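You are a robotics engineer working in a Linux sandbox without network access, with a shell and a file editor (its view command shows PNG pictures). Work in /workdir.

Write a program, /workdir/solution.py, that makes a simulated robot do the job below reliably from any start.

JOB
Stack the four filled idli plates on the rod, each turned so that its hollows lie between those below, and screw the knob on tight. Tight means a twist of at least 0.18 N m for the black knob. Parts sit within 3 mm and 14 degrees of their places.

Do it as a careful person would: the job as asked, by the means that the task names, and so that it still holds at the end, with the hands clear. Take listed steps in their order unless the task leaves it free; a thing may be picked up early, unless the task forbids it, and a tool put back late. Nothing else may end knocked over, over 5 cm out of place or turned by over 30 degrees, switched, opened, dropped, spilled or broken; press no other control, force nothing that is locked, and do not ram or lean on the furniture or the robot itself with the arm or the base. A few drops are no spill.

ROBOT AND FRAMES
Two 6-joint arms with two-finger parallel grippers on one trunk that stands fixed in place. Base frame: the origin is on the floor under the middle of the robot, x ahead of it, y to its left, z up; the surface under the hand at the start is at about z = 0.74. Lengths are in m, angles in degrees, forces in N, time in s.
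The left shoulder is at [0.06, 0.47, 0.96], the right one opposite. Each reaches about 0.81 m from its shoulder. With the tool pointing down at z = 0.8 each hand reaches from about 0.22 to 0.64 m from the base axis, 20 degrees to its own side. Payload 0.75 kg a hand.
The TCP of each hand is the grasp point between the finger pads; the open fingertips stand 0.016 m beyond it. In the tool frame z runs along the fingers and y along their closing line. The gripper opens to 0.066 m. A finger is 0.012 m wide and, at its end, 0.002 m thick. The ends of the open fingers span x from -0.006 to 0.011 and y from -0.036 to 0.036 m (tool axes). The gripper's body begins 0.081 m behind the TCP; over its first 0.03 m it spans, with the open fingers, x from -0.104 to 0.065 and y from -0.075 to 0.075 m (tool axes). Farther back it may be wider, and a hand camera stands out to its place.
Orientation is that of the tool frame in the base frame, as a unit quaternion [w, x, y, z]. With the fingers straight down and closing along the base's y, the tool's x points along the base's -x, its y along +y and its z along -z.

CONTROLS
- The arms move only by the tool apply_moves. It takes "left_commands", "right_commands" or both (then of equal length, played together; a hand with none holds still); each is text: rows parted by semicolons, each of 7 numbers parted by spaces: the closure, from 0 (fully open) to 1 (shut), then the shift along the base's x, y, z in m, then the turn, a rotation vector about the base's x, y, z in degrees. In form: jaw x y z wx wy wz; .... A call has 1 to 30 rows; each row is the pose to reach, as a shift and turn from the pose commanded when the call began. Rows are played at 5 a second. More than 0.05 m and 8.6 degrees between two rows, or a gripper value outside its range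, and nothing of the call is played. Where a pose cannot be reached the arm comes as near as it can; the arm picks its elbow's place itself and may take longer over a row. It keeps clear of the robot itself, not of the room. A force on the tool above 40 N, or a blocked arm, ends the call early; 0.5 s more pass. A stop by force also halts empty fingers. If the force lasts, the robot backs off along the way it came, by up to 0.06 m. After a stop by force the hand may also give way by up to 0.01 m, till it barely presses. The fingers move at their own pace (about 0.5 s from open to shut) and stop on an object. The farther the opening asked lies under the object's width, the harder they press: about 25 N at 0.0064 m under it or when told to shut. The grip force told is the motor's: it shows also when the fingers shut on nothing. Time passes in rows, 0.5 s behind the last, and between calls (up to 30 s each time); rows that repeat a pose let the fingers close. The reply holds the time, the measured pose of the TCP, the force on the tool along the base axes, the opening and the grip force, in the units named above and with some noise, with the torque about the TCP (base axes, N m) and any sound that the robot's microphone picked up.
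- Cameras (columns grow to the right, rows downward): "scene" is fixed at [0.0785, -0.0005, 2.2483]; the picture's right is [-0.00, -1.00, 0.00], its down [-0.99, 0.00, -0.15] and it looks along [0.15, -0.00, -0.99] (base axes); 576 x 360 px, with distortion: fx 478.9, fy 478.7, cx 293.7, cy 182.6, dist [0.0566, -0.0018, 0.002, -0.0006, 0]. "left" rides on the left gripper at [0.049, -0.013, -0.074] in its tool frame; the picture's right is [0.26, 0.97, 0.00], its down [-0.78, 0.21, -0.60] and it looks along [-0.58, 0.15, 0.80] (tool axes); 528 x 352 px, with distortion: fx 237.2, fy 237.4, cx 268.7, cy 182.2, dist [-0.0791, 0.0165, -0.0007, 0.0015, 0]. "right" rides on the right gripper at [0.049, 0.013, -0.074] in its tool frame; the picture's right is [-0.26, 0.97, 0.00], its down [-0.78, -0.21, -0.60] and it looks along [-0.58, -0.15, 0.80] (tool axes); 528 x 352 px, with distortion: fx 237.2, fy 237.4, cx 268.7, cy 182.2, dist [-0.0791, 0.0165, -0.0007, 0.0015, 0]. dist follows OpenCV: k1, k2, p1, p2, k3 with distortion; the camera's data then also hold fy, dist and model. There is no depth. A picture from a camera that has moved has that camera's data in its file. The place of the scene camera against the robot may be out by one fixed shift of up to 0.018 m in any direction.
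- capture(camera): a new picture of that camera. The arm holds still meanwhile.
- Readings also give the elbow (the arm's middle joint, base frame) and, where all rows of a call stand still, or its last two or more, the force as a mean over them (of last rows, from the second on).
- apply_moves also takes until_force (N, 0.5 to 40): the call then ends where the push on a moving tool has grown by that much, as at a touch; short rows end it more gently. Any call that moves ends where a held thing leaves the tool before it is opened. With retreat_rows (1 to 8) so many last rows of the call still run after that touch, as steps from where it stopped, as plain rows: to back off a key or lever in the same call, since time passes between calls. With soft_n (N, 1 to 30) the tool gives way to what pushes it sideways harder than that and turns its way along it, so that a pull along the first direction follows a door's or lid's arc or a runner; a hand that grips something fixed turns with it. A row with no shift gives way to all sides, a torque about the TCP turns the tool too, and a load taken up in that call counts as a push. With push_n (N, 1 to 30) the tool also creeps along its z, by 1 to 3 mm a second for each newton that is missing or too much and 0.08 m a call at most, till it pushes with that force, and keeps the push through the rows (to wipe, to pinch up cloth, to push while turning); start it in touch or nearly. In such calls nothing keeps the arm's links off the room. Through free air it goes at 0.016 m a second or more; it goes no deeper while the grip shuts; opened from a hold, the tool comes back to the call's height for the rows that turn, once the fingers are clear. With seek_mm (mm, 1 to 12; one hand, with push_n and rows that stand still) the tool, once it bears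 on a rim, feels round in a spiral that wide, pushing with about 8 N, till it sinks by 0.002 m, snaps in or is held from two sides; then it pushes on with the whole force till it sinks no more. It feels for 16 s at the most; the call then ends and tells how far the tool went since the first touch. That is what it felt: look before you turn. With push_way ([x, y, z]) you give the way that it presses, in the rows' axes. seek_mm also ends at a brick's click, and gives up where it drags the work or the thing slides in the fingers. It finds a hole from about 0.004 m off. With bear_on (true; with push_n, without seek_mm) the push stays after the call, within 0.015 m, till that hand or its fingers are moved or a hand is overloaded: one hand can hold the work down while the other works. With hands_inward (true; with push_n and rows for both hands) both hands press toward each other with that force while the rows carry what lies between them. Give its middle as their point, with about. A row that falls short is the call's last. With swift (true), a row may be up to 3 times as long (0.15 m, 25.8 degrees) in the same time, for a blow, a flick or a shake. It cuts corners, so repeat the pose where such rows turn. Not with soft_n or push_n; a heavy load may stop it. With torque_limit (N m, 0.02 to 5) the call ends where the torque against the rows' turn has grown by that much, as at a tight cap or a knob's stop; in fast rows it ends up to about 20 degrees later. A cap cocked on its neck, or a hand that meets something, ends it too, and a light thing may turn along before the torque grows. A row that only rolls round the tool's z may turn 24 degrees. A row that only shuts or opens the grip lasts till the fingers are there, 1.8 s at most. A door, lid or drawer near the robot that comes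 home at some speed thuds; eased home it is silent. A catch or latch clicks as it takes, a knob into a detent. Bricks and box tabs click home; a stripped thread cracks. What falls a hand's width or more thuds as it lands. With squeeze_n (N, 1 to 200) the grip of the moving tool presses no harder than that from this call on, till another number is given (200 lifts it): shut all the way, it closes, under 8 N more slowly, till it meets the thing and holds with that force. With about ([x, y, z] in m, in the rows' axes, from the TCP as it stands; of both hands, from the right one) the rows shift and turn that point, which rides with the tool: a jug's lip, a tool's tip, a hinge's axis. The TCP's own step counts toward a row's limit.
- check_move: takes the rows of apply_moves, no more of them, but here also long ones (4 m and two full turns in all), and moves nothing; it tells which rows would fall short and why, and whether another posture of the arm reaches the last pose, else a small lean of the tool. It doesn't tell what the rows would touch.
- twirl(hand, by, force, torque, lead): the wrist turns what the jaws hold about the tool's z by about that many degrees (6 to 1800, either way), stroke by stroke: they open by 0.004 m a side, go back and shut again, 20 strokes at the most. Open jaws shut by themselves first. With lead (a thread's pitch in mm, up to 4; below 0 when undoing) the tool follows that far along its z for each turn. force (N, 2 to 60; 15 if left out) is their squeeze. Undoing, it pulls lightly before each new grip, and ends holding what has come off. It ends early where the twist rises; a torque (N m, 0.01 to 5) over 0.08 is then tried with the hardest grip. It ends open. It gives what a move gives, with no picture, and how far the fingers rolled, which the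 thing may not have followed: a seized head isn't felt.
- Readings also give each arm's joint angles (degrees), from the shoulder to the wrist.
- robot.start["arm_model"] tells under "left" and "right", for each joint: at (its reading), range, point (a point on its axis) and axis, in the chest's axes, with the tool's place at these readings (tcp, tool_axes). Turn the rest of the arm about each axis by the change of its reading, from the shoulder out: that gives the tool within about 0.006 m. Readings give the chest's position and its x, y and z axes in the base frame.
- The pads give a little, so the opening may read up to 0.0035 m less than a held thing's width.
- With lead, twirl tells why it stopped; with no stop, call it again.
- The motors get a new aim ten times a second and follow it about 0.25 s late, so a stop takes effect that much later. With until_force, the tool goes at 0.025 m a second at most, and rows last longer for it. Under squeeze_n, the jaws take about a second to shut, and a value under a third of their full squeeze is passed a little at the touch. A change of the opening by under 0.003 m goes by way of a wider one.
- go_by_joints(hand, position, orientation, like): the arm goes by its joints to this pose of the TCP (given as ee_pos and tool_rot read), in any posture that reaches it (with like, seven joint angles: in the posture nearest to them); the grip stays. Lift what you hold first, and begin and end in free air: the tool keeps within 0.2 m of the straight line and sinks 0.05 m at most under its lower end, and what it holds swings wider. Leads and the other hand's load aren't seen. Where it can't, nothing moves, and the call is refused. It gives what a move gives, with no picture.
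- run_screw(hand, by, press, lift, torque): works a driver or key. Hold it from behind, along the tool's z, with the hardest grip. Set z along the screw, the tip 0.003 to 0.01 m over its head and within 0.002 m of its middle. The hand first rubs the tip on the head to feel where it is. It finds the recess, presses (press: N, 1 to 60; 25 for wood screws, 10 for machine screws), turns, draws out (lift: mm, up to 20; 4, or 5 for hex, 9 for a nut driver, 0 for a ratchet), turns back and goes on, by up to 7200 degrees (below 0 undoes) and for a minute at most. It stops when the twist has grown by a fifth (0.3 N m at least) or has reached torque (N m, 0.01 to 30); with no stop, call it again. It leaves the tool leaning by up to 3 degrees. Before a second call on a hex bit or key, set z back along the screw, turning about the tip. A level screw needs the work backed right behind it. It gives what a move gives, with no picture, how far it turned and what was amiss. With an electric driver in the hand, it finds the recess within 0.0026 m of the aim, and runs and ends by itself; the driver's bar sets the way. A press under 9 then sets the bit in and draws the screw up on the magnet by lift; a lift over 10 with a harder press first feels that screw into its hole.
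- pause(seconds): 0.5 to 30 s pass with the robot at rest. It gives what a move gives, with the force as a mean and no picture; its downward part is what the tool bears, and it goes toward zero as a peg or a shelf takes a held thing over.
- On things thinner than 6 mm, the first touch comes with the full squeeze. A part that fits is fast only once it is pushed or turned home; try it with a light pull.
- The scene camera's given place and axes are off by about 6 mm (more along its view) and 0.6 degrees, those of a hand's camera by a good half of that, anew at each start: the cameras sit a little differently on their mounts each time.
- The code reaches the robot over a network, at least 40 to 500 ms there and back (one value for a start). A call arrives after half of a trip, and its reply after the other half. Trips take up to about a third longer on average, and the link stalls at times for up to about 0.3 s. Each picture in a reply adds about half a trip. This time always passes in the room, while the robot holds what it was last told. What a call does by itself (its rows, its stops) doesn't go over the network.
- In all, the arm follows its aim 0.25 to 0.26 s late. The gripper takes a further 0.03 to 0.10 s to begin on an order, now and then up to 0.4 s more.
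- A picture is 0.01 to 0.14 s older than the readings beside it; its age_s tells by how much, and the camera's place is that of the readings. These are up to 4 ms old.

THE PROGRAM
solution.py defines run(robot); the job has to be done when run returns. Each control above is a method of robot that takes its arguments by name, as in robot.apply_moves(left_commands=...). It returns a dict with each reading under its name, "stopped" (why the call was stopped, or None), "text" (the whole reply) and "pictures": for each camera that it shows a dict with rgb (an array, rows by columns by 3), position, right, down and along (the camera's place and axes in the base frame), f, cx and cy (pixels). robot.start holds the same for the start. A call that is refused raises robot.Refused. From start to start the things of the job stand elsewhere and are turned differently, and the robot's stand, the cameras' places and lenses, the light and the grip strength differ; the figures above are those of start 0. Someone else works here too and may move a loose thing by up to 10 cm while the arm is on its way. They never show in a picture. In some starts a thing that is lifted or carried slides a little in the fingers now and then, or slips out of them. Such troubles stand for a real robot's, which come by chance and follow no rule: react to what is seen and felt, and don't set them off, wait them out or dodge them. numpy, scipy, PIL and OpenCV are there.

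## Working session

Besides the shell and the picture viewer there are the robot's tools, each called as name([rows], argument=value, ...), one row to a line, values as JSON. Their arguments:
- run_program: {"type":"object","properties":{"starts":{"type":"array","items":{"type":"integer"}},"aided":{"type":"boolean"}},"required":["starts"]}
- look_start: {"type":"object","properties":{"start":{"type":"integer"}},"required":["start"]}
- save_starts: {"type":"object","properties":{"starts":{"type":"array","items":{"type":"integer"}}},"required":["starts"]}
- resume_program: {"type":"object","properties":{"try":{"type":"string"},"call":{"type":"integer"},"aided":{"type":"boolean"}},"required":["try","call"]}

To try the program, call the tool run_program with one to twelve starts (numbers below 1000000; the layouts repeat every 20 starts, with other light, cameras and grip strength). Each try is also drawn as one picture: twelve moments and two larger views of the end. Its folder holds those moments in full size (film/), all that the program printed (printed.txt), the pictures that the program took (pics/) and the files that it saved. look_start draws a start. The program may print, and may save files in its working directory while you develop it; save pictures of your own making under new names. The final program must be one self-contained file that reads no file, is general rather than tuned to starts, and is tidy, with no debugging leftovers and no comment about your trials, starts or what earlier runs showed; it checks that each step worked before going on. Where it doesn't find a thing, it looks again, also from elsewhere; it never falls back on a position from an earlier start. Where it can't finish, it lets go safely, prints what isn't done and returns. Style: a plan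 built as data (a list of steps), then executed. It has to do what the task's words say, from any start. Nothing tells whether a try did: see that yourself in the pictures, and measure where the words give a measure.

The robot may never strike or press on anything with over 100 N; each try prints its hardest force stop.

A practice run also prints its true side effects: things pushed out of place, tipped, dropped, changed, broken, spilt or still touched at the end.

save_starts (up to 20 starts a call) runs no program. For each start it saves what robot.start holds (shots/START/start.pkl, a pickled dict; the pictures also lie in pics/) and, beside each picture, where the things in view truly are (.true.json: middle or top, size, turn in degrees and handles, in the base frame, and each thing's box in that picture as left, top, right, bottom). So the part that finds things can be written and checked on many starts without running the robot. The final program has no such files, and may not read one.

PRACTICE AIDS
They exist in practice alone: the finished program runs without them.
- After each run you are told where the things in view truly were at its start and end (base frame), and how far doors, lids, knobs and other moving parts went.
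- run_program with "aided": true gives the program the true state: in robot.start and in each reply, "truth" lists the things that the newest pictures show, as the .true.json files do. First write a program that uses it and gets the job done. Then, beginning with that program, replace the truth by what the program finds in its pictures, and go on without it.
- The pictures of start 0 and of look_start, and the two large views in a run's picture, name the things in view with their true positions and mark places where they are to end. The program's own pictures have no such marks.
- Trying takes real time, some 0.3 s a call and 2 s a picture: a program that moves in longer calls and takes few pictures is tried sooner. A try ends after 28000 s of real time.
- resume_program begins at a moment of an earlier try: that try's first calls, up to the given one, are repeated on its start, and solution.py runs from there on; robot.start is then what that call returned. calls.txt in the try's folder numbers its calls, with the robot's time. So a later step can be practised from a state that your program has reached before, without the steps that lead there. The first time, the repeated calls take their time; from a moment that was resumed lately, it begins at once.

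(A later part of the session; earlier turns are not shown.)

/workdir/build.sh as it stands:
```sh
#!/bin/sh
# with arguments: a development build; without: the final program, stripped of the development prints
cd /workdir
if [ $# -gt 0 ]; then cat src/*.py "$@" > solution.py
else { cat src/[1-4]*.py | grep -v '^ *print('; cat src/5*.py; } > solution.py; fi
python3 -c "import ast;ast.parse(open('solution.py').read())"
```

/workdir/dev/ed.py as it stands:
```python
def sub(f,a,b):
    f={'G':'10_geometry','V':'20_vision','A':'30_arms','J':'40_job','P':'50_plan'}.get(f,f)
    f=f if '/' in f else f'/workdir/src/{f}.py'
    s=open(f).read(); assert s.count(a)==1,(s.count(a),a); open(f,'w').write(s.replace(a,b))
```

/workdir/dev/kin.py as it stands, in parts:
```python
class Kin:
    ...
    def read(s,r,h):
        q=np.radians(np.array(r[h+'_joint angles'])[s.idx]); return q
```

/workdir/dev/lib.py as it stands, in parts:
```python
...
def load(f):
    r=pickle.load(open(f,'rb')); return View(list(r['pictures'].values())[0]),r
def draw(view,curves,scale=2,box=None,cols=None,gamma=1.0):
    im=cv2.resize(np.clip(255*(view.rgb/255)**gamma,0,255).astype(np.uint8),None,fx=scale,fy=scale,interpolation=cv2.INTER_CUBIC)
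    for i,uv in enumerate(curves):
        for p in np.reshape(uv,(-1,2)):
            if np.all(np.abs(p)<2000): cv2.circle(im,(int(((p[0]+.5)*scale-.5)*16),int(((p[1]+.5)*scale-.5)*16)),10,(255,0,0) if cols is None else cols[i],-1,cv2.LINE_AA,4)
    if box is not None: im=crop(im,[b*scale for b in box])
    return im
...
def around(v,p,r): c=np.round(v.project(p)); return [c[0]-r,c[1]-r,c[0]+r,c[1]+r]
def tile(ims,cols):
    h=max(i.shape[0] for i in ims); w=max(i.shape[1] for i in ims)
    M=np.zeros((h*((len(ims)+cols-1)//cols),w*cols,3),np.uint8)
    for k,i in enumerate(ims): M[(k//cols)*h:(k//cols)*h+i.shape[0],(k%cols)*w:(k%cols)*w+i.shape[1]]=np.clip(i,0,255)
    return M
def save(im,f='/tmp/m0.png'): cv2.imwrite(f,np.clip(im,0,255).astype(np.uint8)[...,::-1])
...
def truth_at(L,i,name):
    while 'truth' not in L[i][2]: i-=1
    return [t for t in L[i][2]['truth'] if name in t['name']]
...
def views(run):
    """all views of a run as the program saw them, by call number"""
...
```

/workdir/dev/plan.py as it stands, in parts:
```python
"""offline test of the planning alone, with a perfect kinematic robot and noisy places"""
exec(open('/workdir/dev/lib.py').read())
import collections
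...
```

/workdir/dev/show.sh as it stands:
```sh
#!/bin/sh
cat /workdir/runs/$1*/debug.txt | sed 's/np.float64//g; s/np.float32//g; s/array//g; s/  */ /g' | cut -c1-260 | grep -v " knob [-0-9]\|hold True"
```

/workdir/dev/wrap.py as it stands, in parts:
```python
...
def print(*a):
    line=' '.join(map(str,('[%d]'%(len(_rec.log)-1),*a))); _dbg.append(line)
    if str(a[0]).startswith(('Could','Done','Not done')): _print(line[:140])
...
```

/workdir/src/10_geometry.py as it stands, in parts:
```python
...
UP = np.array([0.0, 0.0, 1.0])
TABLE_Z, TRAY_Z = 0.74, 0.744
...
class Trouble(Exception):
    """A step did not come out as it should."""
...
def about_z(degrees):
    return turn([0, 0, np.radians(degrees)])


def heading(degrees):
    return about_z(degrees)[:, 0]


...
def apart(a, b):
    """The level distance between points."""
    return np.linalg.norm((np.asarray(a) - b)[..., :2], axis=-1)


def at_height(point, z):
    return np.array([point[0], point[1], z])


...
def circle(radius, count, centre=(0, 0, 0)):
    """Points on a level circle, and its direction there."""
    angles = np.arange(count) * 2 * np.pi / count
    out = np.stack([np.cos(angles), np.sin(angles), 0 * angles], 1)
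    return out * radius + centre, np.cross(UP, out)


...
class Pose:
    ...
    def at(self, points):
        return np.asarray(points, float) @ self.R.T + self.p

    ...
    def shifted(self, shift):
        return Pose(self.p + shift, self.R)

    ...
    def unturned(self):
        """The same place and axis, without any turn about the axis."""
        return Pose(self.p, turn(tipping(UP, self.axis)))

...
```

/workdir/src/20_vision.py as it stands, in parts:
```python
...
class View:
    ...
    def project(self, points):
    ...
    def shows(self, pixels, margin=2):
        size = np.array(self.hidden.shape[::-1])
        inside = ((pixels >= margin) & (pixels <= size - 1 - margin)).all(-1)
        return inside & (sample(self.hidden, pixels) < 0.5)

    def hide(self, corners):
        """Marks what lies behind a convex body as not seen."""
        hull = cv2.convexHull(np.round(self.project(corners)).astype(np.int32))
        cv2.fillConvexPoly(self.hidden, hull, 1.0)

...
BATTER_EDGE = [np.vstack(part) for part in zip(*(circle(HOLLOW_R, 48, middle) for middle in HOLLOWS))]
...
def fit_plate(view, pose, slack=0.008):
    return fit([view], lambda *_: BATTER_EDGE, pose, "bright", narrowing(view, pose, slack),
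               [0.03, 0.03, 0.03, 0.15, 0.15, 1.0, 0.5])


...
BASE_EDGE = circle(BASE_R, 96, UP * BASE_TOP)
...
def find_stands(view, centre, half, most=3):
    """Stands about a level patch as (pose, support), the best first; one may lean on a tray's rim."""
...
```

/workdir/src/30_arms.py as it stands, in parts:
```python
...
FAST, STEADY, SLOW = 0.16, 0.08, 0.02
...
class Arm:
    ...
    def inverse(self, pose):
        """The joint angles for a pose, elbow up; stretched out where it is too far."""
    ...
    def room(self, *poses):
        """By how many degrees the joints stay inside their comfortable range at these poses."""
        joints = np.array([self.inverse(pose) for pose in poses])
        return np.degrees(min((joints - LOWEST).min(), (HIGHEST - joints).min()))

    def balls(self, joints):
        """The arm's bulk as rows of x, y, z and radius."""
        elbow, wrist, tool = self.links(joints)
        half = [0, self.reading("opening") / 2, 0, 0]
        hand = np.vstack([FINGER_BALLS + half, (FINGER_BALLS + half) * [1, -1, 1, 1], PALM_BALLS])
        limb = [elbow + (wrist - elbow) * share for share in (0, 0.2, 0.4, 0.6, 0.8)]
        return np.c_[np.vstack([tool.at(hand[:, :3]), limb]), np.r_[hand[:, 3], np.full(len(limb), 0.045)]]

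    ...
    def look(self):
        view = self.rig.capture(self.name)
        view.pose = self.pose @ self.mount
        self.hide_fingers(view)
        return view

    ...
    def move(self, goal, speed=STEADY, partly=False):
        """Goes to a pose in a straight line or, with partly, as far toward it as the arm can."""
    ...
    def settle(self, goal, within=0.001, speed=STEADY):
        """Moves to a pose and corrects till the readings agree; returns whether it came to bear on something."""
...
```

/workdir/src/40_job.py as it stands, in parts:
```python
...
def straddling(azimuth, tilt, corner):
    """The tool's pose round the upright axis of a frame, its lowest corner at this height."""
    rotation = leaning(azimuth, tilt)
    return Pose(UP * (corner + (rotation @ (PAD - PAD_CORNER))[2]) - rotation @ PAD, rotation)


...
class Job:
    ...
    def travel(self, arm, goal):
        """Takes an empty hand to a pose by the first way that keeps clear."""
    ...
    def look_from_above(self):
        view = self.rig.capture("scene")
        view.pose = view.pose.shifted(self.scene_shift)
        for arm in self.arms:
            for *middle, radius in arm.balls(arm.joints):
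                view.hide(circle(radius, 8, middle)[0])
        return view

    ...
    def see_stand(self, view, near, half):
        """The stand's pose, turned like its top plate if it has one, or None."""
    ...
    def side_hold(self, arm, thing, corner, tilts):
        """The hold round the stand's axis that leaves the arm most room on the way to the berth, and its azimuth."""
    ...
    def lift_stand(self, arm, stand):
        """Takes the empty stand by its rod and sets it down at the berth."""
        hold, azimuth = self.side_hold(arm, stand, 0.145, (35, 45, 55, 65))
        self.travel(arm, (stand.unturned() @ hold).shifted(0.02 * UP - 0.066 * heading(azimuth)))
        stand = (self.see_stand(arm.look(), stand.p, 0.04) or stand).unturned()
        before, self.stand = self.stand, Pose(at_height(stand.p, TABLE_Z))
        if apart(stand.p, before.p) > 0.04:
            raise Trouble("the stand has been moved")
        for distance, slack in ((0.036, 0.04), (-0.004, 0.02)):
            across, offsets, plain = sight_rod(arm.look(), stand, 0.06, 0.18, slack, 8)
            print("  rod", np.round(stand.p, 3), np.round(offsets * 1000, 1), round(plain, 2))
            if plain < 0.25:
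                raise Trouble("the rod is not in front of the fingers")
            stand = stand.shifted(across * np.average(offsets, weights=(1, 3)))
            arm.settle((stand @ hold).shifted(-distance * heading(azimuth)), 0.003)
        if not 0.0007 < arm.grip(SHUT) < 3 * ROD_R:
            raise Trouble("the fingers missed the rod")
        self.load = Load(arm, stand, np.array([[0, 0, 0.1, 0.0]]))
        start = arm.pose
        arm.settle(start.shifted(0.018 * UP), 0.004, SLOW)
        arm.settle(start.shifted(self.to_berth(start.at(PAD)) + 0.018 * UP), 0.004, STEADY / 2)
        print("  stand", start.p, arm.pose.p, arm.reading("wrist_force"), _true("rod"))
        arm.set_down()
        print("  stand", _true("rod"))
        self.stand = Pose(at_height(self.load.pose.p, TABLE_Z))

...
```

```bash
cd /workdir; dev/show.sh 031_start37 | head -24; echo; dev/show.sh 031_start26 | head -20; echo; dev/show.sh 031_start42 | grep -A16 "== set the knob" | head -40; for d in runs/031*; do grep -h "scene" $d/debug.txt | grep -v "==" ; sed -n '/scene \[/{n;p}' $d/debug.txt | head -1 | cut -c1-30; done
```

```text
[0] == check the hand cameras 0.0
[8] == find the stand and the plates 18.3
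[9] == check the scene camera 18.3
[15] scene [[ 0.018 -0.025 0. ]
 [ 0.014 -0.006 0. ]]
[18] loose [(([ 0.36 , -0.292, 0.738]), 0, 148, 0.97), (([ 0.361, -0.292, 0.736]), 0, 171, 0.91)] [([0.362, -0.308, 0.76], 100.0, 0)]
[20] loose [(([ 0.363, -0.3 , 0.739]), 0, 5, 0.86), (([ 0.363, -0.3 , 0.739]), 0, -2, 0.86)] [([0.362, -0.308, 0.76], 100.0, 0)]
[20] == bring the stand within reach 49.4
[26] rod [0.469 0.014 0.747] [ 2.5 10.5] 0.32
[31] rod [0.473 0.022 0.747] [-11.5 -5.5] 0.33
[34] Could not bring the stand within reach: the fingers missed the rod.
[44] rod [0.426 0.039 0.751] [-0.9 -1.5] 0.55
[47] rod [0.425 0.038 0.751] [2.1 0.9] 0.48
[56] stand [0.4383 0.0473 0.913 ] [0.3432 0.0467 0.9312] [-3.5, 4.4, -6.7] [([0.337, 0.04, 0.855], -83.0, 0)]
[58] set down [0.344 0.0444 0.9187] [1.6, -0.2, 1.8]
[58] stand [([0.337, 0.037, 0.843], -83.0, 1)]
[63] == bring the stand within reach 131.7
[63] == stack plate 1 131.7
[90] ROD [-0.2 0.1] 0.42
[90] local [-10.9 7.9 -54.7] [-0.5 4.3] 24.1
[92] ROD [1. 2.7] 0.31
[92] local [ -5.1 12.2 -56. ] [-0.9 4.6] 25.3
[92] fused [ -9.1 11.8 -63.7] [-0.8 3.7]
[101] steer 188.0 [ -0.5 -1.9 186.4] [-0.2 0.2 -0.8] [5.6, -11.8, -3.4]

[0] == check the hand cameras 0.0
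[8] == find the stand and the plates 17.9
[9] == check the scene camera 17.9
[15] scene [[ 0.004 0.002 0. ]
 [-0.006 -0.008 0. ]]
[18] loose [(([ 0.36 , -0.206, 0.744]), 0, 40, 0.91), (([ 0.36 , -0.206, 0.744]), 0, 45, 0.91)] [([0.351, -0.193, 0.76], 86.0, 0)]
[20] loose [(([ 0.355, -0.197, 0.743]), 0, 31, 0.84), (([ 0.355, -0.197, 0.743]), 0, 58, 0.83)] [([0.351, -0.193, 0.76], 86.0, 0)]
[20] == bring the stand within reach 47.5
[26] rod [0.47 0.096 0.752] [-44.4 -35.6] 0.09
[26] Could not bring the stand within reach: the rod is not in front of the fingers.
[33] rod [0.381 0.132 0.744] [-1.4 -2.5] 0.47
[37] rod [0.379 0.131 0.744] [-0.8 -2.5] 0.49
[44] stand [0.379 0.1284 0.909 ] [0.3541 0.0861 0.9275] [1.7, -1.3, 1.5] [([0.353, 0.09, 0.854], -88.0, 0)]
[46] set down [0.3538 0.087 0.9145] [0.3, -1.0, 2.2]
[46] stand [([0.351, 0.091, 0.841], -88.0, 1)]
[51] == bring the stand within reach 108.0
[51] == stack plate 1 108.0
[79] ROD [-0.4 0.4] 0.64
[79] local [ -3.3 -14.1 -52.1] [-4.6 0. ] 51.9
[81] ROD [-0.3 -2.4] 0.41

[349] == set the knob on the rod 481.1
[352] loose [(([ 0.339, -0.229, 0.739]), 0, 59, 1.0), (([ 0.338, -0.229, 0.739]), 0, 56, 1.0)] [([0.335, -0.227, 0.76], 81.0, 0)]
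[357] Could not set the knob on the rod: it is not where it was seen.
[362] == set the knob on the rod 509.0
[364] loose [(([ 0.327, -0.184, 0.752]), 0, -32, 0.34), (([ 0.218, -0.214, 0.738]), 0, 14, 0.33)] [([0.356, -0.156, 0.76], 85.0, 0)]
[364] Could not set the knob on the rod: the knob is not where it was seen.
[367] == set the knob on the rod 525.2
[369] gap [-0.1 0.2 4.4] 0.06
[372] loose [(([ 0.362, -0.162, 0.743]), 0, 128, 1.0), (([ 0.362, -0.162, 0.742]), 0, 127, 1.0)] [([0.356, -0.156, 0.76], 85.0, 0)]
[374] loose [(([ 0.358, -0.159, 0.739]), 0, 84, 0.96), (([ 0.358, -0.159, 0.739]), 0, 79, 0.96)] [([0.356, -0.156, 0.76], 85.0, 0)]
[375] loose [(([ 0.358, -0.159, 0.738]), 0, 91, 0.98), (([ 0.358, -0.159, 0.738]), 0, 84, 0.98)] [([0.356, -0.156, 0.76], 85.0, 0)]
[398] tip [ 0.3 0.1 190. ] [(0.53), (0.45)]
[431] gap [-0.1 0.2 7.3] 0.53
[431] KNOB 7.3 [([0.375, 0.065, 0.938], 52.0, 0)]
[431] == screw the knob tight 607.2
[435] gap [-0.4 0. 5.9] 0.67
[435] over [ 2.4 1.2 -14. ] [-3.2 -0.6 0.3] 5.9 [([0.375, 0.065, 0.938], 52.0, 0)]
[438] gap [-0.2 -0. 6.1] 0.7
[438] over [ -0.6 -0.9 -25. ] [ 0. -0.3 -0.1] 6.1 [([0.375, 0.065, 0.938], 52.0, 0)]
[441] gap [ 0. -0. 6.3] 0.72
[441] over [-0.1 -0.6 -9. ] [ 0. -0. 0.] 6.3 [([0.375, 0.065, 0.938], 52.0, 0)]
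[449] gap [-0.4 0.1 6.1] 0.69
[449] over [ 0.2 0.9 -0.6] [ 0.1 -0. -0.1] 6.1 [([0.375, 0.065, 0.938], 52.0, 0)]
[15]   scene [[ 0.004  0.002  0.   ]
 [-0.006 -0.008  0.   ]]
[15]   scene [[ 0.013 -0.029  0.   ]
 [ 0.028 -0.032  0.   ]]
[15]   scene [[-0.023  0.009  0.   ]
 [-0.018  0.022  0.   ]]
[15]   scene [[-0.004 -0.009  0.   ]
 [-0.    -0.003  0.   ]]
[15]   scene [[-0.019  0.017  0.   ]
 [-0.014  0.005  0.   ]]
[15]   scene [[ 0.018 -0.025  0.   ]
 [ 0.014 -0.006  0.   ]]
[15]   scene [[-0.015  0.     0.   ]
 [-0.022 -0.003  0.   ]]
[15]   scene [[-0.009 -0.023  0.   ]
 [-0.005 -0.015  0.   ]]
[15]   scene [[-0.005 -0.002  0.   ]
 [-0.002 -0.004  0.   ]]
[15]   scene [[-0.004  0.016  0.   ]
 [-0.008  0.015  0.   ]]
[15]   scene [[ 0.001  0.001  0.   ]
 [-0.008 -0.01   0.   ]]
[15]   scene [[-0.009  0.01   0.   ]
 [ 0.002 -0.001  0.   ]]
```

```bash
cd /workdir; cat > /tmp/a.py <<'E'
import pickle,glob,re,collections
for f in sorted(glob.glob('/workdir/runs/03[01]*/log.pkl')):
    L=pickle.load(open(f,'rb')); out=[]
    for i,(n,kw,r) in enumerate(L):
        for k in r:
            if 'sound' in k or 'heard' in k: out.append((i,r[k]))
    mx=max(max(abs(x) for x in r[a+'_wrist_force']) for n,kw,r in L if 'left_wrist_force' in r for a in('left','right'))
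    print(f.split('/')[-2],mx,out)
print(L[100][2]['text'] if 'text' in L[100][2] else L[101][2]['text'])
E
python3 /tmp/a.py; for d in runs/031*; do grep -h "tighten" $d/debug.txt | awk '{printf "%s/%s ", $3,$4}'; echo; done
```

```text
030_start20 19.9 []
030_start21 19.2 []
030_start23 23.1 []
030_start24 21.2 []
030_start26 12.8 []
030_start27 18.1 []
030_start28 21.4 []
030_start29 21.2 []
030_start30 22.1 []
030_start31 18.2 []
030_start32 19.4 []
030_start33 24.9 []
031_start26 23.5 []
031_start30 23.7 []
031_start34 19.8 []
031_start35 21.0 []
031_start36 22.0 []
031_start37 21.0 []
031_start38 20.5 []
031_start39 27.2 []
031_start42 24.8 []
031_start45 21.9 []
031_start46 21.2 []
031_start50 27.1 []
taken
10/0.15 10/0.25 10/0.22 10/0.26 10/0.35 
10/0.15 10/0.19 10/0.19 10/0.26 10/0.27 14/0.19 14/0.15 14/0.16 18/0.06 18/0.38 
10/0.13 10/0.17 10/0.23 10/0.26 10/0.38 
10/0.2 10/0.16 10/0.25 10/0.31 10/0.35 
10/0.15 10/0.22 10/0.24 10/0.32 10/0.32 14/0.36 
10/0.14 10/0.18 10/0.28 10/0.31 10/0.32 14/0.33 
10/0.11 10/0.16 10/0.18 10/0.23 10/0.28 14/0.33 14/0.46 
10/0.12 10/0.12 10/0.15 10/0.25 10/0.25 14/0.28 14/0.28 14/0.31 18/0.29 18/0.39 
10/0.1 10/0.15 10/0.19 10/0.27 10/0.31 14/0.3 14/0.43 
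10/0.1 10/0.19 10/0.22 10/0.26 10/0.37 
10/0.11 10/0.12 10/0.18 10/0.24 10/0.34 
10/0.12 10/0.12 10/0.2 10/0.26 10/0.28 14/0.22 14/0.27 14/0.3 18/0.24 18/0.22 18/0.17 22/0.28 22/0.48 
```

```bash
cd /workdir; cat > /tmp/a.py <<'E'
import pickle,glob,re,collections
import numpy as np
for f in sorted(glob.glob('/workdir/runs/031*/log.pkl')):
    L=pickle.load(open(f,'rb')); out=[]
    for i,(n,kw,r) in enumerate(L):
        t=r.get('text','')
        for line in t.split('\n'):
            if re.search('sound|heard|thud|crack|click|microph',line): out.append((i,line[:80]))
    print(f.split('/')[-2],out)
    D=open(f.replace('log.pkl','debug.txt')).read().split('\n')
    row=[]
    for l in D:
        if ' tighten ' in l or ' stroke ' in l:
            y=re.findall(r'\], (-?[\d.]+), \d+\)\]',l); k,rd=map(float,y)
            w=l.split()
            row.append((w[2]+'/'+w[3] if w[1]=='tighten' else 'S',k-rd,rd))
    n=max(i for i,x in enumerate(row) if x[0]=='S'); k0,r0=row[n][1:]
    wr=lambda a:(a+180)%360-180
    print('    ',' '.join(f"{a}:{-wr(k-k0):.0f}({-wr(r-r0):.0f})" for a,k,r in row[n+1:]))
E
python3 /tmp/a.py
```

```text
031_start26 []
     10/0.15:5(1) 10/0.25:12(1) 10/0.22:19(1) 10/0.26:23(2) 10/0.35:29(2)
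031_start30 []
     10/0.15:7(-0) 10/0.19:12(1) 10/0.19:18(1) 10/0.26:24(1) 10/0.27:28(2) 14/0.19:29(2) 14/0.15:29(3) 14/0.16:29(3) 18/0.06:29(3) 18/0.38:33(3)
031_start34 []
     10/0.13:5(-0) 10/0.17:11(1) 10/0.23:18(1) 10/0.26:22(3) 10/0.38:28(3)
031_start35 []
     10/0.2:6(-0) 10/0.16:11(2) 10/0.25:16(3) 10/0.31:22(3) 10/0.35:28(4)
031_start36 []
     10/0.15:6(-0) 10/0.22:13(-0) 10/0.24:19(-0) 10/0.32:25(1) 10/0.32:30(2) 14/0.36:35(3)
031_start37 []
     10/0.14:5(-0) 10/0.18:11(1) 10/0.28:17(1) 10/0.31:23(2) 10/0.32:26(5) 14/0.33:28(9)
031_start38 []
     10/0.11:5(1) 10/0.16:12(1) 10/0.18:18(1) 10/0.23:23(2) 10/0.28:30(2) 14/0.33:35(3) 14/0.46:40(4)
031_start39 []
     10/0.12:7(-0) 10/0.12:12(1) 10/0.15:19(1) 10/0.25:24(2) 10/0.25:30(2) 14/0.28:33(4) 14/0.28:38(4) 14/0.31:39(6) 18/0.29:40(6) 18/0.39:40(7)
031_start42 []Traceback (most recent call last):
  File "/tmp/a.py", line 14, in <module>
    y=re.findall(r'\], (-?[\d.]+), \d+\)\]',l); k,rd=map(float,y)
                                                ^^^^
ValueError: not enough values to unpack (expected 2, got 1)
```

```bash
cd /workdir; cat > /tmp/a.py <<'E'
exec(open('/workdir/dev/lib.py').read())
np.set_printoptions(precision=3,suppress=True,linewidth=200)
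ims=[]
for run in sorted(glob.glob('/workdir/runs/031*')):
    run=os.path.basename(run)
    D=open(f'/workdir/runs/{run}/debug.txt').read().split('\n')
    I=[int(l[1:l.index(']')]) for l in D if '  rod [' in l]
    if not I: continue
    L,V,job=views(run); i=I[0]; v=V[i]; t=truth_at(L,i,'rod')[0]['centre']; t0=truth_at(L,0,'rod')[0]['centre']
    f=find_stands(v,at_height(t0,TABLE_Z),0.11)
    print(run,i,t0,t,[(p.p,round(s,2)) for p,s in f[:2]])
    if apart(t,np.array(t0))>0.02: ims.append(draw(v,[],1))
save(tile(ims,2))
E
python3 /tmp/a.py
```

```text
031_start26 26 [0.466, 0.105, 0.835] [0.373, 0.132, 0.835] []
031_start30 26 [0.45, 0.048, 0.835] [0.45, 0.048, 0.835] [(array([0.449, 0.053, 0.739]), np.float64(0.97)), (array([ 0.42 , -0.103,  0.734]), np.float64(0.27))]
031_start34 25 [0.473, -0.064, 0.835] [0.473, -0.064, 0.835] [(array([ 0.465, -0.075,  0.737]), np.float64(0.95)), (array([0.388, 0.008, 0.738]), np.float64(0.19))]
031_start35 26 [0.415, 0.021, 0.835] [0.415, 0.021, 0.835] [(array([0.408, 0.033, 0.737]), np.float64(0.92)), (array([ 0.387, -0.137,  0.746]), np.float64(0.39))]
031_start37 26 [0.489, 0.025, 0.835] [0.429, 0.04, 0.835] [(array([0.414, 0.038, 0.743]), np.float64(0.31))]
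031_start39 26 [0.484, 0.105, 0.835] [0.484, 0.105, 0.835] [(array([0.48 , 0.118, 0.735]), np.float64(0.97)), (array([ 0.466, -0.07 ,  0.737]), np.float64(0.26))]
031_start42 26 [0.475, 0.062, 0.835] [0.475, 0.062, 0.835] [(array([0.478, 0.061, 0.748]), np.float64(0.94))]
031_start45 26 [0.423, 0.001, 0.835] [0.423, 0.001, 0.835] [(array([0.427, 0.01 , 0.734]), np.float64(0.82)), (array([ 0.369, -0.088,  0.736]), np.float64(0.23))]
031_start46 26 [0.466, 0.105, 0.835] [0.466, 0.105, 0.835] [(array([0.46 , 0.09 , 0.747]), np.float64(0.85))]
031_start50 26 [0.45, 0.048, 0.835] [0.396, 0.06, 0.835] [(array([0.399, 0.068, 0.734]), np.float64(0.66)), (array([0.397, 0.068, 0.736]), np.float64(0.53))]
```

View /tmp/m0.png

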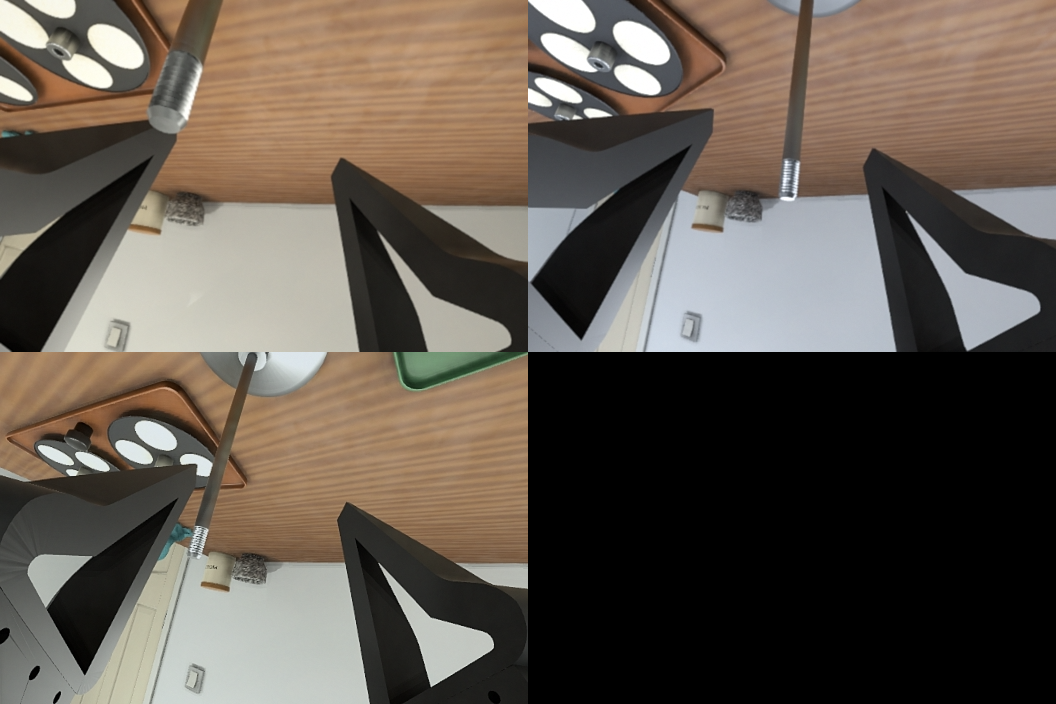

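```bash
cd /workdir; cat > /tmp/a.py <<'E'
exec(open('/workdir/dev/lib.py').read())
np.set_printoptions(precision=3,suppress=True,linewidth=200)
L,V,job=views('031_start30'); v=V[26]; arm=job.arms[0]
for tilt in (25,35,45,55,65):
    row=[]
    for back,up in ((0.066,0.02),(0.066,0.07),(0.1,0.02),(0.12,0.02)):
        tool=straddling(0,tilt,0.145).shifted(up*UP-back*heading(0)); v.pose=tool@arm.mount; v.hidden[:]=0
        row.append(v.shows(v.project(BASE_EDGE[0])).mean())
    print(tilt,np.array(row))
for x,y in ((0.45,0.05),(0.53,0.03),(0.58,0.03),(0.63,0.03),(0.6,0.15)):
    job.berth=np.array([0.36,0.06,0.74]); h,az=job.side_hold(arm,Pose([x,y,0.74]),0.145,(35,45,55,65)); print(x,y,180-h.tilt,arm.room(Pose([x,y,0.74])@h))
E
python3 /tmp/a.py
```

```text
25 [0.833 0.677 1.    1.   ]
35 [0.604 0.427 0.833 1.   ]
45 [0.396 0.    0.562 0.688]
55 [0.    0.    0.292 0.396]
65 [0. 0. 0. 0.]
0.45 0.05 35.0 20.402813713543967
0.53 0.03 35.0 25.59243092257383
0.58 0.03 45.0 20.499688719900014
0.63 0.03 54.999999999999986 13.890799443891215
0.6 0.15 35.0 24.385723807464768
```

```bash
cd /workdir; cat > /tmp/a.py <<'E'
exec(open('/workdir/dev/lib.py').read())
np.set_printoptions(precision=3,suppress=True,linewidth=200)
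L,V,job=views('031_start30'); v=V[9]; arm=job.arms[0]
for x,y in ((0.45,0.05),(0.53,0.03),(0.56,0.03),(0.58,0.03),(0.6,0.0),(0.63,0.03),(0.6,0.15)):
    job.berth=np.array([0.36,0.06,0.74]); st=Pose([x,y,0.74]); h,az=job.side_hold(arm,st,0.145,(35,45,55,65))
    tool=(st@h).shifted(0.02*UP-0.066*heading(az)); v.hidden[:]=0
    for *middle, radius in arm.balls(arm.inverse(tool)): v.hide(circle(radius, 8, middle)[0])
    print(x,y,180-h.tilt,arm.room(st@h),arm.room(tool.shifted(0.05*UP)),v.shows(v.project(st.at(BASE_EDGE[0]))).mean())
E
python3 /tmp/a.py
```

```text
0.45 0.05 35.0 20.402813713543967 26.4665063983729 0.6458333333333334
0.53 0.03 35.0 25.59243092257383 28.543481735501192 0.53125
0.56 0.03 35.0 19.51009247179222 31.288045417079218 0.46875
0.58 0.03 45.0 20.499688719900014 22.35982178975187 0.5
0.6 0.0 54.999999999999986 13.124115508277555 13.644535366587021 0.6145833333333334
0.63 0.03 54.999999999999986 13.890799443891215 14.039387751238916 0.5833333333333334
0.6 0.15 35.0 24.385723807464768 26.803728849207168 0.6458333333333334
```

```bash
cd /workdir; python3 - <<'E'
exec(open('/workdir/dev/ed.py').read())
sub('J','''        self.travel(arm, (stand.unturned() @ hold).shifted(0.02 * UP - 0.066 * heading(azimuth)))
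        stand = (self.see_stand(arm.look(), stand.p, 0.04) or stand).unturned()
        before, self.stand = self.stand, Pose(at_height(stand.p, TABLE_Z))
        if apart(stand.p, before.p) > 0.04:
            raise Trouble("the stand has been moved")
''','''        above = (stand.unturned() @ hold).shifted(0.08 * UP - 0.066 * heading(azimuth))
        self.travel(arm, above)
        arm.settle(above.shifted(-0.06 * UP), 0.008, 2 * SLOW)
        seen = self.see_stand(arm.look(), stand.p, 0.04)
        witness = seen or self.see_stand(self.look_from_above(), stand.p, 0.04)
        if witness is None or apart(witness.p, stand.p) > 0.04:
            arm.move(above, 2 * SLOW)
            raise Trouble("the stand has been moved")
        stand = (seen or stand).unturned()
''')
E
./build.sh dev/wrap.py
```

```text
(no output)
```

run_program(starts=[40,41,43,44,47,48,49,51,52,53,54,55], aided=true)

```text
start 40: the program ran to its end; ended at 764 s after 483 calls; force stops 0; side effects: none; picture: runs/032_start40/film.png
truly, at the start (base frame, m): idli stand rod middle [0.425, 0.05, 0.835], turned -91.0 degrees; idli plate middle [0.342, 0.445, 0.762], turned 101.0 degrees; idli plate middle [0.328, 0.226, 0.762], turned -169.0 degrees; idli plate middle [0.404, -0.142, 0.762], turned 152.0 degrees; idli plate middle [0.402, -0.342, 0.762], turned 110.0 degrees; black knob middle [0.331, -0.241, 0.76], turned 89.0 degrees; long brown tray middle [0.403, -0.242, 0.746], turned -91.0 degrees; long green tray middle [0.344, 0.345, 0.746], turned -89.0 degrees
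truly, at the end (base frame, m): idli stand rod middle [0.334, 0.041, 0.835], turned -177.0 degrees; idli plate middle [0.334, 0.041, 0.824], turned -42.0 degrees; idli plate middle [0.333, 0.041, 0.788], turned -177.0 degrees; idli plate middle [0.333, 0.041, 0.86], turned 94.0 degrees; idli plate middle [0.334, 0.041, 0.896], turned 137.0 degrees; black knob middle [0.334, 0.041, 0.93], turned -71.0 degrees; long green tray middle [0.344, 0.345, 0.746], turned -89.0 degrees; long brown tray middle [0.403, -0.242, 0.746], turned -91.0 degrees
[27] Could not bring the stand within reach: the stand has been moved.
[483] Done: the plates are stacked and the knob is tight.

start 41: the program ran to its end; ended at 1110 s after 636 calls; force stops 0; side effects: none; picture: runs/032_start41/film.png
truly, at the start (base frame, m): idli stand rod middle [0.456, 0.093, 0.835], turned -62.0 degrees; idli plate middle [0.364, 0.515, 0.762], turned 97.0 degrees; idli plate middle [0.354, 0.316, 0.762], turned 119.0 degrees; idli plate middle [0.458, -0.125, 0.762], turned 154.0 degrees; idli plate middle [0.464, -0.325, 0.762], turned 112.0 degrees; black knob middle [0.389, -0.226, 0.76], turned 91.0 degrees; long green tray middle [0.359, 0.416, 0.746], turned -93.0 degrees; long brown tray middle [0.461, -0.225, 0.746], turned -89.0 degrees
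truly, at the end (base frame, m): idli stand rod middle [0.371, 0.084, 0.835], turned -173.0 degrees; idli plate middle [0.371, 0.084, 0.788], turned 15.0 degrees; idli plate middle [0.371, 0.084, 0.824], turned -30.0 degrees; idli plate middle [0.371, 0.084, 0.86], turned 15.0 degrees; idli plate middle [0.371, 0.084, 0.896], turned -30.0 degrees; black knob middle [0.371, 0.084, 0.93], turned -129.0 degrees; long green tray middle [0.359, 0.416, 0.746], turned -93.0 degrees; long brown tray middle [0.461, -0.225, 0.746], turned -89.0 degrees
[64] Could not stack plate 1: the left arm was stopped: stopped in row 13 (left hand): the held thing left the tool; the commanded pose is n
[101] Could not stack plate 1: the held plate does not show.
[129] Could not stack plate 1: the left arm was stopped: stopped in row 13 (left hand): the held thing left the tool; the commanded pose is 
[168] Could not stack plate 1: the held plate does not show.
[636] Done: the plates are stacked and the knob is tight.

start 43: the program ran to its end; ended at 1042 s after 611 calls; force stops 0; side effects: none; picture: runs/032_start43/film.png
truly, at the start (base frame, m): idli stand rod middle [0.499, 0.069, 0.835], turned -91.0 degrees; idli plate middle [0.435, 0.506, 0.762], turned 177.0 degrees; idli plate middle [0.45, 0.295, 0.762], turned 122.0 degrees; idli plate middle [0.498, -0.119, 0.762], turned 150.0 degrees; idli plate middle [0.486, -0.318, 0.762], turned 108.0 degrees; black knob middle [0.42, -0.214, 0.76], turned 87.0 degrees; long brown tray middle [0.492, -0.219, 0.746], turned -93.0 degrees; long green tray middle [0.45, 0.395, 0.746], turned -90.0 degrees
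truly, at the end (base frame, m): idli stand rod middle [0.391, 0.08, 0.835], turned -150.0 degrees; idli plate middle [0.392, 0.079, 0.824], turned 23.0 degrees; idli plate middle [0.391, 0.079, 0.788], turned 68.0 degrees; idli plate middle [0.392, 0.079, 0.86], turned 63.0 degrees; idli plate middle [0.392, 0.079, 0.896], turned 18.0 degrees; black knob middle [0.391, 0.08, 0.93], turned -46.0 degrees
[74] Could not stack plate 1: the held plate does not show.
[408] Could not set the knob on the rod: the top plate does not show.
[611] Done: the plates are stacked and the knob is tight.

start 44: the program ran to its end; ended at 886 s after 578 calls; force stops 0; side effects: none; picture: runs/032_start44/film.png
truly, at the start (base frame, m): idli stand rod middle [0.519, 0.038, 0.835], turned -97.0 degrees; idli plate middle [0.368, 0.449, 0.762], turned 103.0 degrees; idli plate middle [0.379, 0.249, 0.762], turned 125.0 degrees; idli plate middle [0.393, -0.171, 0.762], turned 156.0 degrees; idli plate middle [0.403, -0.37, 0.762], turned 114.0 degrees; black knob middle [0.326, -0.274, 0.76], turned 93.0 degrees; long brown tray middle [0.398, -0.27, 0.746], turned -87.0 degrees; long green tray middle [0.373, 0.349, 0.746], turned -87.0 degrees
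truly, at the end (base frame, m): idli stand rod middle [0.368, 0.086, 0.835], turned -121.0 degrees; idli plate middle [0.369, 0.086, 0.824], turned -2.0 degrees; idli plate middle [0.368, 0.085, 0.788], turned 43.0 degrees; idli plate middle [0.369, 0.085, 0.86], turned 132.0 degrees; idli plate middle [0.369, 0.086, 0.896], turned 88.0 degrees; black knob middle [0.368, 0.086, 0.93], turned -9.0 degrees; long brown tray middle [0.398, -0.27, 0.746], turned -87.0 degrees; long green tray middle [0.373, 0.349, 0.746], turned -87.0 degrees
[73] Could not stack plate 1: the held plate does not show.
[109] Could not stack plate 1: the held plate does not show.
[578] Done: the plates are stacked and the knob is tight.

start 47: the program ran to its end; ended at 831 s after 553 calls; force stops 0; side effects: none; picture: runs/032_start47/film.png
truly, at the start (base frame, m): idli stand rod middle [0.529, 0.1, 0.835], turned -92.0 degrees; idli plate middle [0.375, 0.498, 0.762], turned 97.0 degrees; idli plate middle [0.356, 0.279, 0.763], turned -175.0 degrees; idli plate middle [0.411, -0.137, 0.762], turned 162.0 degrees; idli plate middle [0.443, -0.334, 0.762], turned 120.0 degrees; black knob middle [0.356, -0.247, 0.76], turned 99.0 degrees; long brown tray middle [0.427, -0.235, 0.746], turned -81.0 degrees; long green tray middle [0.37, 0.398, 0.746], turned -93.0 degrees
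truly, at the end (base frame, m): idli stand rod middle [0.362, 0.073, 0.835], turned -126.0 degrees; idli plate middle [0.362, 0.073, 0.824], turned -1.0 degrees; idli plate middle [0.362, 0.072, 0.788], turned -136.0 degrees; idli plate middle [0.362, 0.073, 0.86], turned -137.0 degrees; idli plate middle [0.362, 0.073, 0.896], turned 87.0 degrees; black knob middle [0.362, 0.073, 0.93], turned 115.0 degrees; long green tray middle [0.37, 0.398, 0.746], turned -93.0 degrees; long brown tray middle [0.427, -0.235, 0.746], turned -81.0 degrees
[267] Could not stack plate 4: the rod does not show under the plate.
[553] Done: the plates are stacked and the knob is tight.

start 48: the program ran to its end; ended at 872 s after 499 calls; force stops 0; side effects: none; picture: runs/032_start48/film.png
truly, at the start (base frame, m): idli stand rod middle [0.529, -0.027, 0.835], turned -67.0 degrees; idli plate middle [0.403, 0.393, 0.762], turned 100.0 degrees; idli plate middle [0.403, 0.193, 0.762], turned 122.0 degrees; idli plate middle [0.477, -0.231, 0.762], turned 151.0 degrees; idli plate middle [0.471, -0.431, 0.762], turned 109.0 degrees; black knob middle [0.402, -0.329, 0.76], turned 88.0 degrees; long brown tray middle [0.474, -0.331, 0.746], turned -92.0 degrees; long green tray middle [0.403, 0.293, 0.746], turned -90.0 degrees
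truly, at the end (base frame, m): idli stand rod middle [0.355, -0.078, 0.835], turned 150.0 degrees; idli plate middle [0.355, -0.078, 0.824], turned -84.0 degrees; idli plate middle [0.355, -0.078, 0.788], turned -39.0 degrees; idli plate middle [0.355, -0.078, 0.86], turned 50.0 degrees; idli plate middle [0.355, -0.078, 0.896], turned 94.0 degrees; black knob middle [0.355, -0.078, 0.93], turned -11.0 degrees; long green tray middle [0.403, 0.293, 0.746], turned -90.0 degrees
[499] Done: the plates are stacked and the knob is tight.

start 49: the program ran to its end; ended at 862 s after 581 calls; force stops 0; side effects: none; picture: runs/032_start49/film.png
truly, at the start (base frame, m): idli stand rod middle [0.469, -0.026, 0.835], turned -118.0 degrees; idli plate middle [0.371, 0.418, 0.762], turned 99.0 degrees; idli plate middle [0.368, 0.218, 0.762], turned 121.0 degrees; idli plate middle [0.443, -0.244, 0.762], turned 139.0 degrees; idli plate middle [0.394, -0.438, 0.762], turned 97.0 degrees; black knob middle [0.349, -0.323, 0.76], turned 76.0 degrees; long green tray middle [0.37, 0.318, 0.746], turned -91.0 degrees; long brown tray middle [0.419, -0.341, 0.746], turned -104.0 degrees
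truly, at the end (base frame, m): idli stand rod middle [0.355, -0.046, 0.835], turned 146.0 degrees; idli plate middle [0.354, -0.046, 0.824], turned 51.0 degrees; idli plate middle [0.355, -0.046, 0.788], turned 96.0 degrees; idli plate middle [0.355, -0.046, 0.86], turned 7.0 degrees; idli plate middle [0.355, -0.046, 0.896], turned -37.0 degrees; black knob middle [0.355, -0.046, 0.93], turned -81.0 degrees; long green tray middle [0.37, 0.318, 0.746], turned -91.0 degrees; long brown tray middle [0.419, -0.341, 0.746], turned -104.0 degrees
[70] Could not stack plate 1: it slipped out of the fingers.
[251] Could not stack plate 3: it has slid too far in the fingers.
[581] Done: the plates are stacked and the knob is tight.

start 51: the program ran to its end; ended at 847 s after 490 calls; force stops 0; side effects: none; picture: runs/032_start51/film.png
truly, at the start (base frame, m): idli stand rod middle [0.419, -0.005, 0.835], turned -163.0 degrees; idli plate middle [0.376, 0.396, 0.762], turned 105.0 degrees; idli plate middle [0.392, 0.197, 0.762], turned 127.0 degrees; idli plate middle [0.458, -0.225, 0.762], turned 147.0 degrees; idli plate middle [0.438, -0.424, 0.762], turned 105.0 degrees; black knob middle [0.376, -0.317, 0.76], turned 84.0 degrees; long green tray middle [0.384, 0.297, 0.746], turned -85.0 degrees; long brown tray middle [0.448, -0.325, 0.746], turned -96.0 degrees
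truly, at the end (base frame, m): idli stand rod middle [0.333, -0.061, 0.835], turned 170.0 degrees; idli plate middle [0.333, -0.061, 0.824], turned 36.0 degrees; idli plate middle [0.332, -0.061, 0.788], turned 81.0 degrees; idli plate middle [0.332, -0.061, 0.86], turned 171.0 degrees; idli plate middle [0.333, -0.061, 0.896], turned -145.0 degrees; black knob middle [0.333, -0.061, 0.93], turned 116.0 degrees; long green tray middle [0.384, 0.297, 0.746], turned -85.0 degrees; long brown tray middle [0.448, -0.325, 0.746], turned -96.0 degrees
[490] Done: the plates are stacked and the knob is tight.

start 52: the program ran to its end; ended at 907 s after 468 calls; force stops 0; side effects: none; picture: runs/032_start52/film.png
truly, at the start (base frame, m): idli stand rod middle [0.532, 0.031, 0.835], turned -107.0 degrees; idli plate middle [0.425, 0.463, 0.762], turned 97.0 degrees; idli plate middle [0.413, 0.264, 0.762], turned 119.0 degrees; idli plate middle [0.456, -0.17, 0.762], turned 159.0 degrees; idli plate middle [0.478, -0.368, 0.762], turned 117.0 degrees; black knob middle [0.395, -0.277, 0.76], turned 96.0 degrees; long brown tray middle [0.467, -0.269, 0.746], turned -84.0 degrees; long green tray middle [0.419, 0.363, 0.746], turned -93.0 degrees
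truly, at the end (base frame, m): idli stand rod middle [0.369, 0.08, 0.835], turned -134.0 degrees; idli plate middle [0.37, 0.08, 0.824], turned 1.0 degrees; idli plate middle [0.37, 0.079, 0.788], turned 46.0 degrees; idli plate middle [0.37, 0.08, 0.86], turned 136.0 degrees; idli plate middle [0.37, 0.08, 0.896], turned 179.0 degrees; black knob middle [0.369, 0.08, 0.93], turned 15.0 degrees; long green tray middle [0.419, 0.363, 0.746], turned -93.0 degrees; long brown tray middle [0.467, -0.269, 0.746], turned -84.0 degrees
[468] Done: the plates are stacked and the knob is tight.

start 53: the program ran to its end; ended at 805 s after 487 calls; force stops 0; side effects: none; picture: runs/032_start53/film.png
truly, at the start (base frame, m): idli stand rod middle [0.479, 0.154, 0.835], turned -83.0 degrees; idli plate middle [0.339, 0.554, 0.762], turned 97.0 degrees; idli plate middle [0.329, 0.354, 0.762], turned 119.0 degrees; idli plate middle [0.373, -0.043, 0.762], turned 155.0 degrees; idli plate middle [0.382, -0.243, 0.762], turned 113.0 degrees; black knob middle [0.305, -0.146, 0.76], turned 92.0 degrees; long brown tray middle [0.377, -0.143, 0.746], turned -88.0 degrees; long green tray middle [0.334, 0.454, 0.746], turned -93.0 degrees
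truly, at the end (base frame, m): idli stand rod middle [0.294, 0.117, 0.835], turned -161.0 degrees; idli plate middle [0.294, 0.118, 0.824], turned -78.0 degrees; idli plate middle [0.294, 0.117, 0.788], turned 57.0 degrees; idli plate middle [0.294, 0.117, 0.86], turned 147.0 degrees; idli plate middle [0.294, 0.117, 0.896], turned 101.0 degrees; black knob middle [0.294, 0.117, 0.93], turned 35.0 degrees; long green tray middle [0.334, 0.454, 0.746], turned -93.0 degrees; long brown tray middle [0.377, -0.143, 0.746], turned -88.0 degrees
[318] Could not set the knob on the rod: it is not where it was seen.
[487] Done: the plates are stacked and the knob is tight.

start 54: the program ran to its end; ended at 1163 s after 744 calls; force stops 0; side effects: none; picture: runs/032_start54/film.png
truly, at the start (base frame, m): idli stand rod middle [0.473, -0.064, 0.835], turned -64.0 degrees; idli plate middle [0.344, 0.362, 0.762], turned 101.0 degrees; idli plate middle [0.347, 0.162, 0.762], turned 123.0 degrees; idli plate middle [0.359, -0.289, 0.762], turned 145.0 degrees; idli plate middle [0.33, -0.487, 0.762], turned 103.0 degrees; black knob middle [0.274, -0.378, 0.76], turned 82.0 degrees; long brown tray middle [0.345, -0.388, 0.746], turned -98.0 degrees; long green tray middle [0.346, 0.262, 0.746], turned -89.0 degrees; teal t-shirt middle [0.619, -0.618, 0.772]
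truly, at the end (base frame, m): idli stand rod middle [0.361, -0.07, 0.835], turned 148.0 degrees; idli plate middle [0.36, -0.07, 0.788], turned -35.0 degrees; idli plate middle [0.36, -0.07, 0.824], turned -79.0 degrees; idli plate middle [0.361, -0.07, 0.86], turned -34.0 degrees; idli plate middle [0.361, -0.07, 0.896], turned -79.0 degrees; black knob middle [0.361, -0.07, 0.93], turned -38.0 degrees; long green tray middle [0.346, 0.262, 0.746], turned -89.0 degrees; long brown tray middle [0.345, -0.388, 0.746], turned -98.0 degrees
[80] Could not stack plate 1: the held plate does not show.
[126] Could not stack plate 1: the held plate does not show.
[167] Could not stack plate 1: the held plate does not show.
[280] Could not stack plate 2: the held plate does not show.
[318] Could not stack plate 2: the held plate does not show.
[744] Done: the plates are stacked and the knob is tight.

start 55: the program ran to its end; ended at 860 s after 555 calls; force stops 0; side effects: none; picture: runs/032_start55/film.png
truly, at the start (base frame, m): idli stand rod middle [0.415, 0.021, 0.835], turned -95.0 degrees; idli plate middle [0.328, 0.462, 0.762], turned 102.0 degrees; idli plate middle [0.336, 0.262, 0.762], turned 124.0 degrees; idli plate middle [0.391, -0.181, 0.762], turned 152.0 degrees; idli plate middle [0.386, -0.381, 0.762], turned 110.0 degrees; black knob middle [0.317, -0.28, 0.76], turned 89.0 degrees; long brown tray middle [0.389, -0.281, 0.746], turned -91.0 degrees; long green tray middle [0.332, 0.362, 0.746], turned -88.0 degrees
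truly, at the end (base frame, m): idli stand rod middle [0.342, 0.039, 0.835], turned -159.0 degrees; idli plate middle [0.342, 0.039, 0.824], turned -46.0 degrees; idli plate middle [0.342, 0.038, 0.788], turned 91.0 degrees; idli plate middle [0.342, 0.04, 0.86], turned 89.0 degrees; idli plate middle [0.342, 0.039, 0.896], turned 44.0 degrees; black knob middle [0.342, 0.039, 0.93], turned -61.0 degrees; long green tray middle [0.332, 0.362, 0.746], turned -88.0 degrees; long brown tray middle [0.389, -0.281, 0.746], turned -91.0 degrees
[555] Done: the plates are stacked and the knob is tight.
```

```bash
cd /workdir; cat > /tmp/a.py <<'E'
exec(open('/workdir/dev/lib.py').read())
np.set_printoptions(precision=3,suppress=True,linewidth=200)
ims=[]
for run,I in (('032_start41',(101,168)),('032_start43',(74,)),('032_start44',(73,)),('032_start54',(80,280))):
    L,V,job=views(run)
    for i0 in I:
      for i in (i0-2,i0):
        v=V[i]; t=max(truth_at(L,i,'plate'),key=lambda t:t['centre'][2])
        g=Pose(np.array(t['centre'])-0.004*UP,about_z(t['yaw']))
        p,s=fit_plate(v,g,0.02)
        print(run,i,t['centre'],t['tilt'],p.p,round(p.tilt,1),round(s,2))
        im=draw(v,[v.project(p.at(BATTER_EDGE[0]))],2,around(v,g.p,100)); ims.append(im)
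save(tile(ims,4))
E
python3 /tmp/a.py
```

```text
032_start41 99 [0.371, 0.084, 0.986] 1 [0.364 0.073 0.989] 0.5 0.23
032_start41 101 [0.371, 0.084, 0.987] 1 [0.359 0.072 0.976] 6.2 0.3
032_start41 166 [0.371, 0.087, 0.988] 3 [0.379 0.103 0.977] 10.7 0.24
032_start41 168 [0.371, 0.087, 0.988] 3 [0.382 0.089 0.964] 7.0 0.24
032_start43 72 [0.398, 0.083, 0.994] 1 [0.396 0.077 0.996] 7.8 0.22
032_start43 74 [0.399, 0.082, 0.995] 1 [0.379 0.073 1.004] 12.7 0.17
032_start44 71 [0.372, 0.08, 0.999] 2 [0.371 0.075 1.003] 19.2 0.33
032_start44 73 [0.372, 0.079, 0.999] 2 [0.367 0.066 0.986] 14.1 0.3
032_start54 78 [0.348, -0.08, 0.992] 5 [ 0.348 -0.089  0.98 ] 4.0 0.49
032_start54 80 [0.348, -0.08, 0.993] 5 [ 0.346 -0.088  0.98 ] 3.5 0.52
032_start54 278 [0.351, -0.077, 0.995] 2 [ 0.352 -0.088  0.981] 0.4 0.52
032_start54 280 [0.351, -0.077, 0.994] 2 [ 0.351 -0.088  0.981] 0.8 0.51
```

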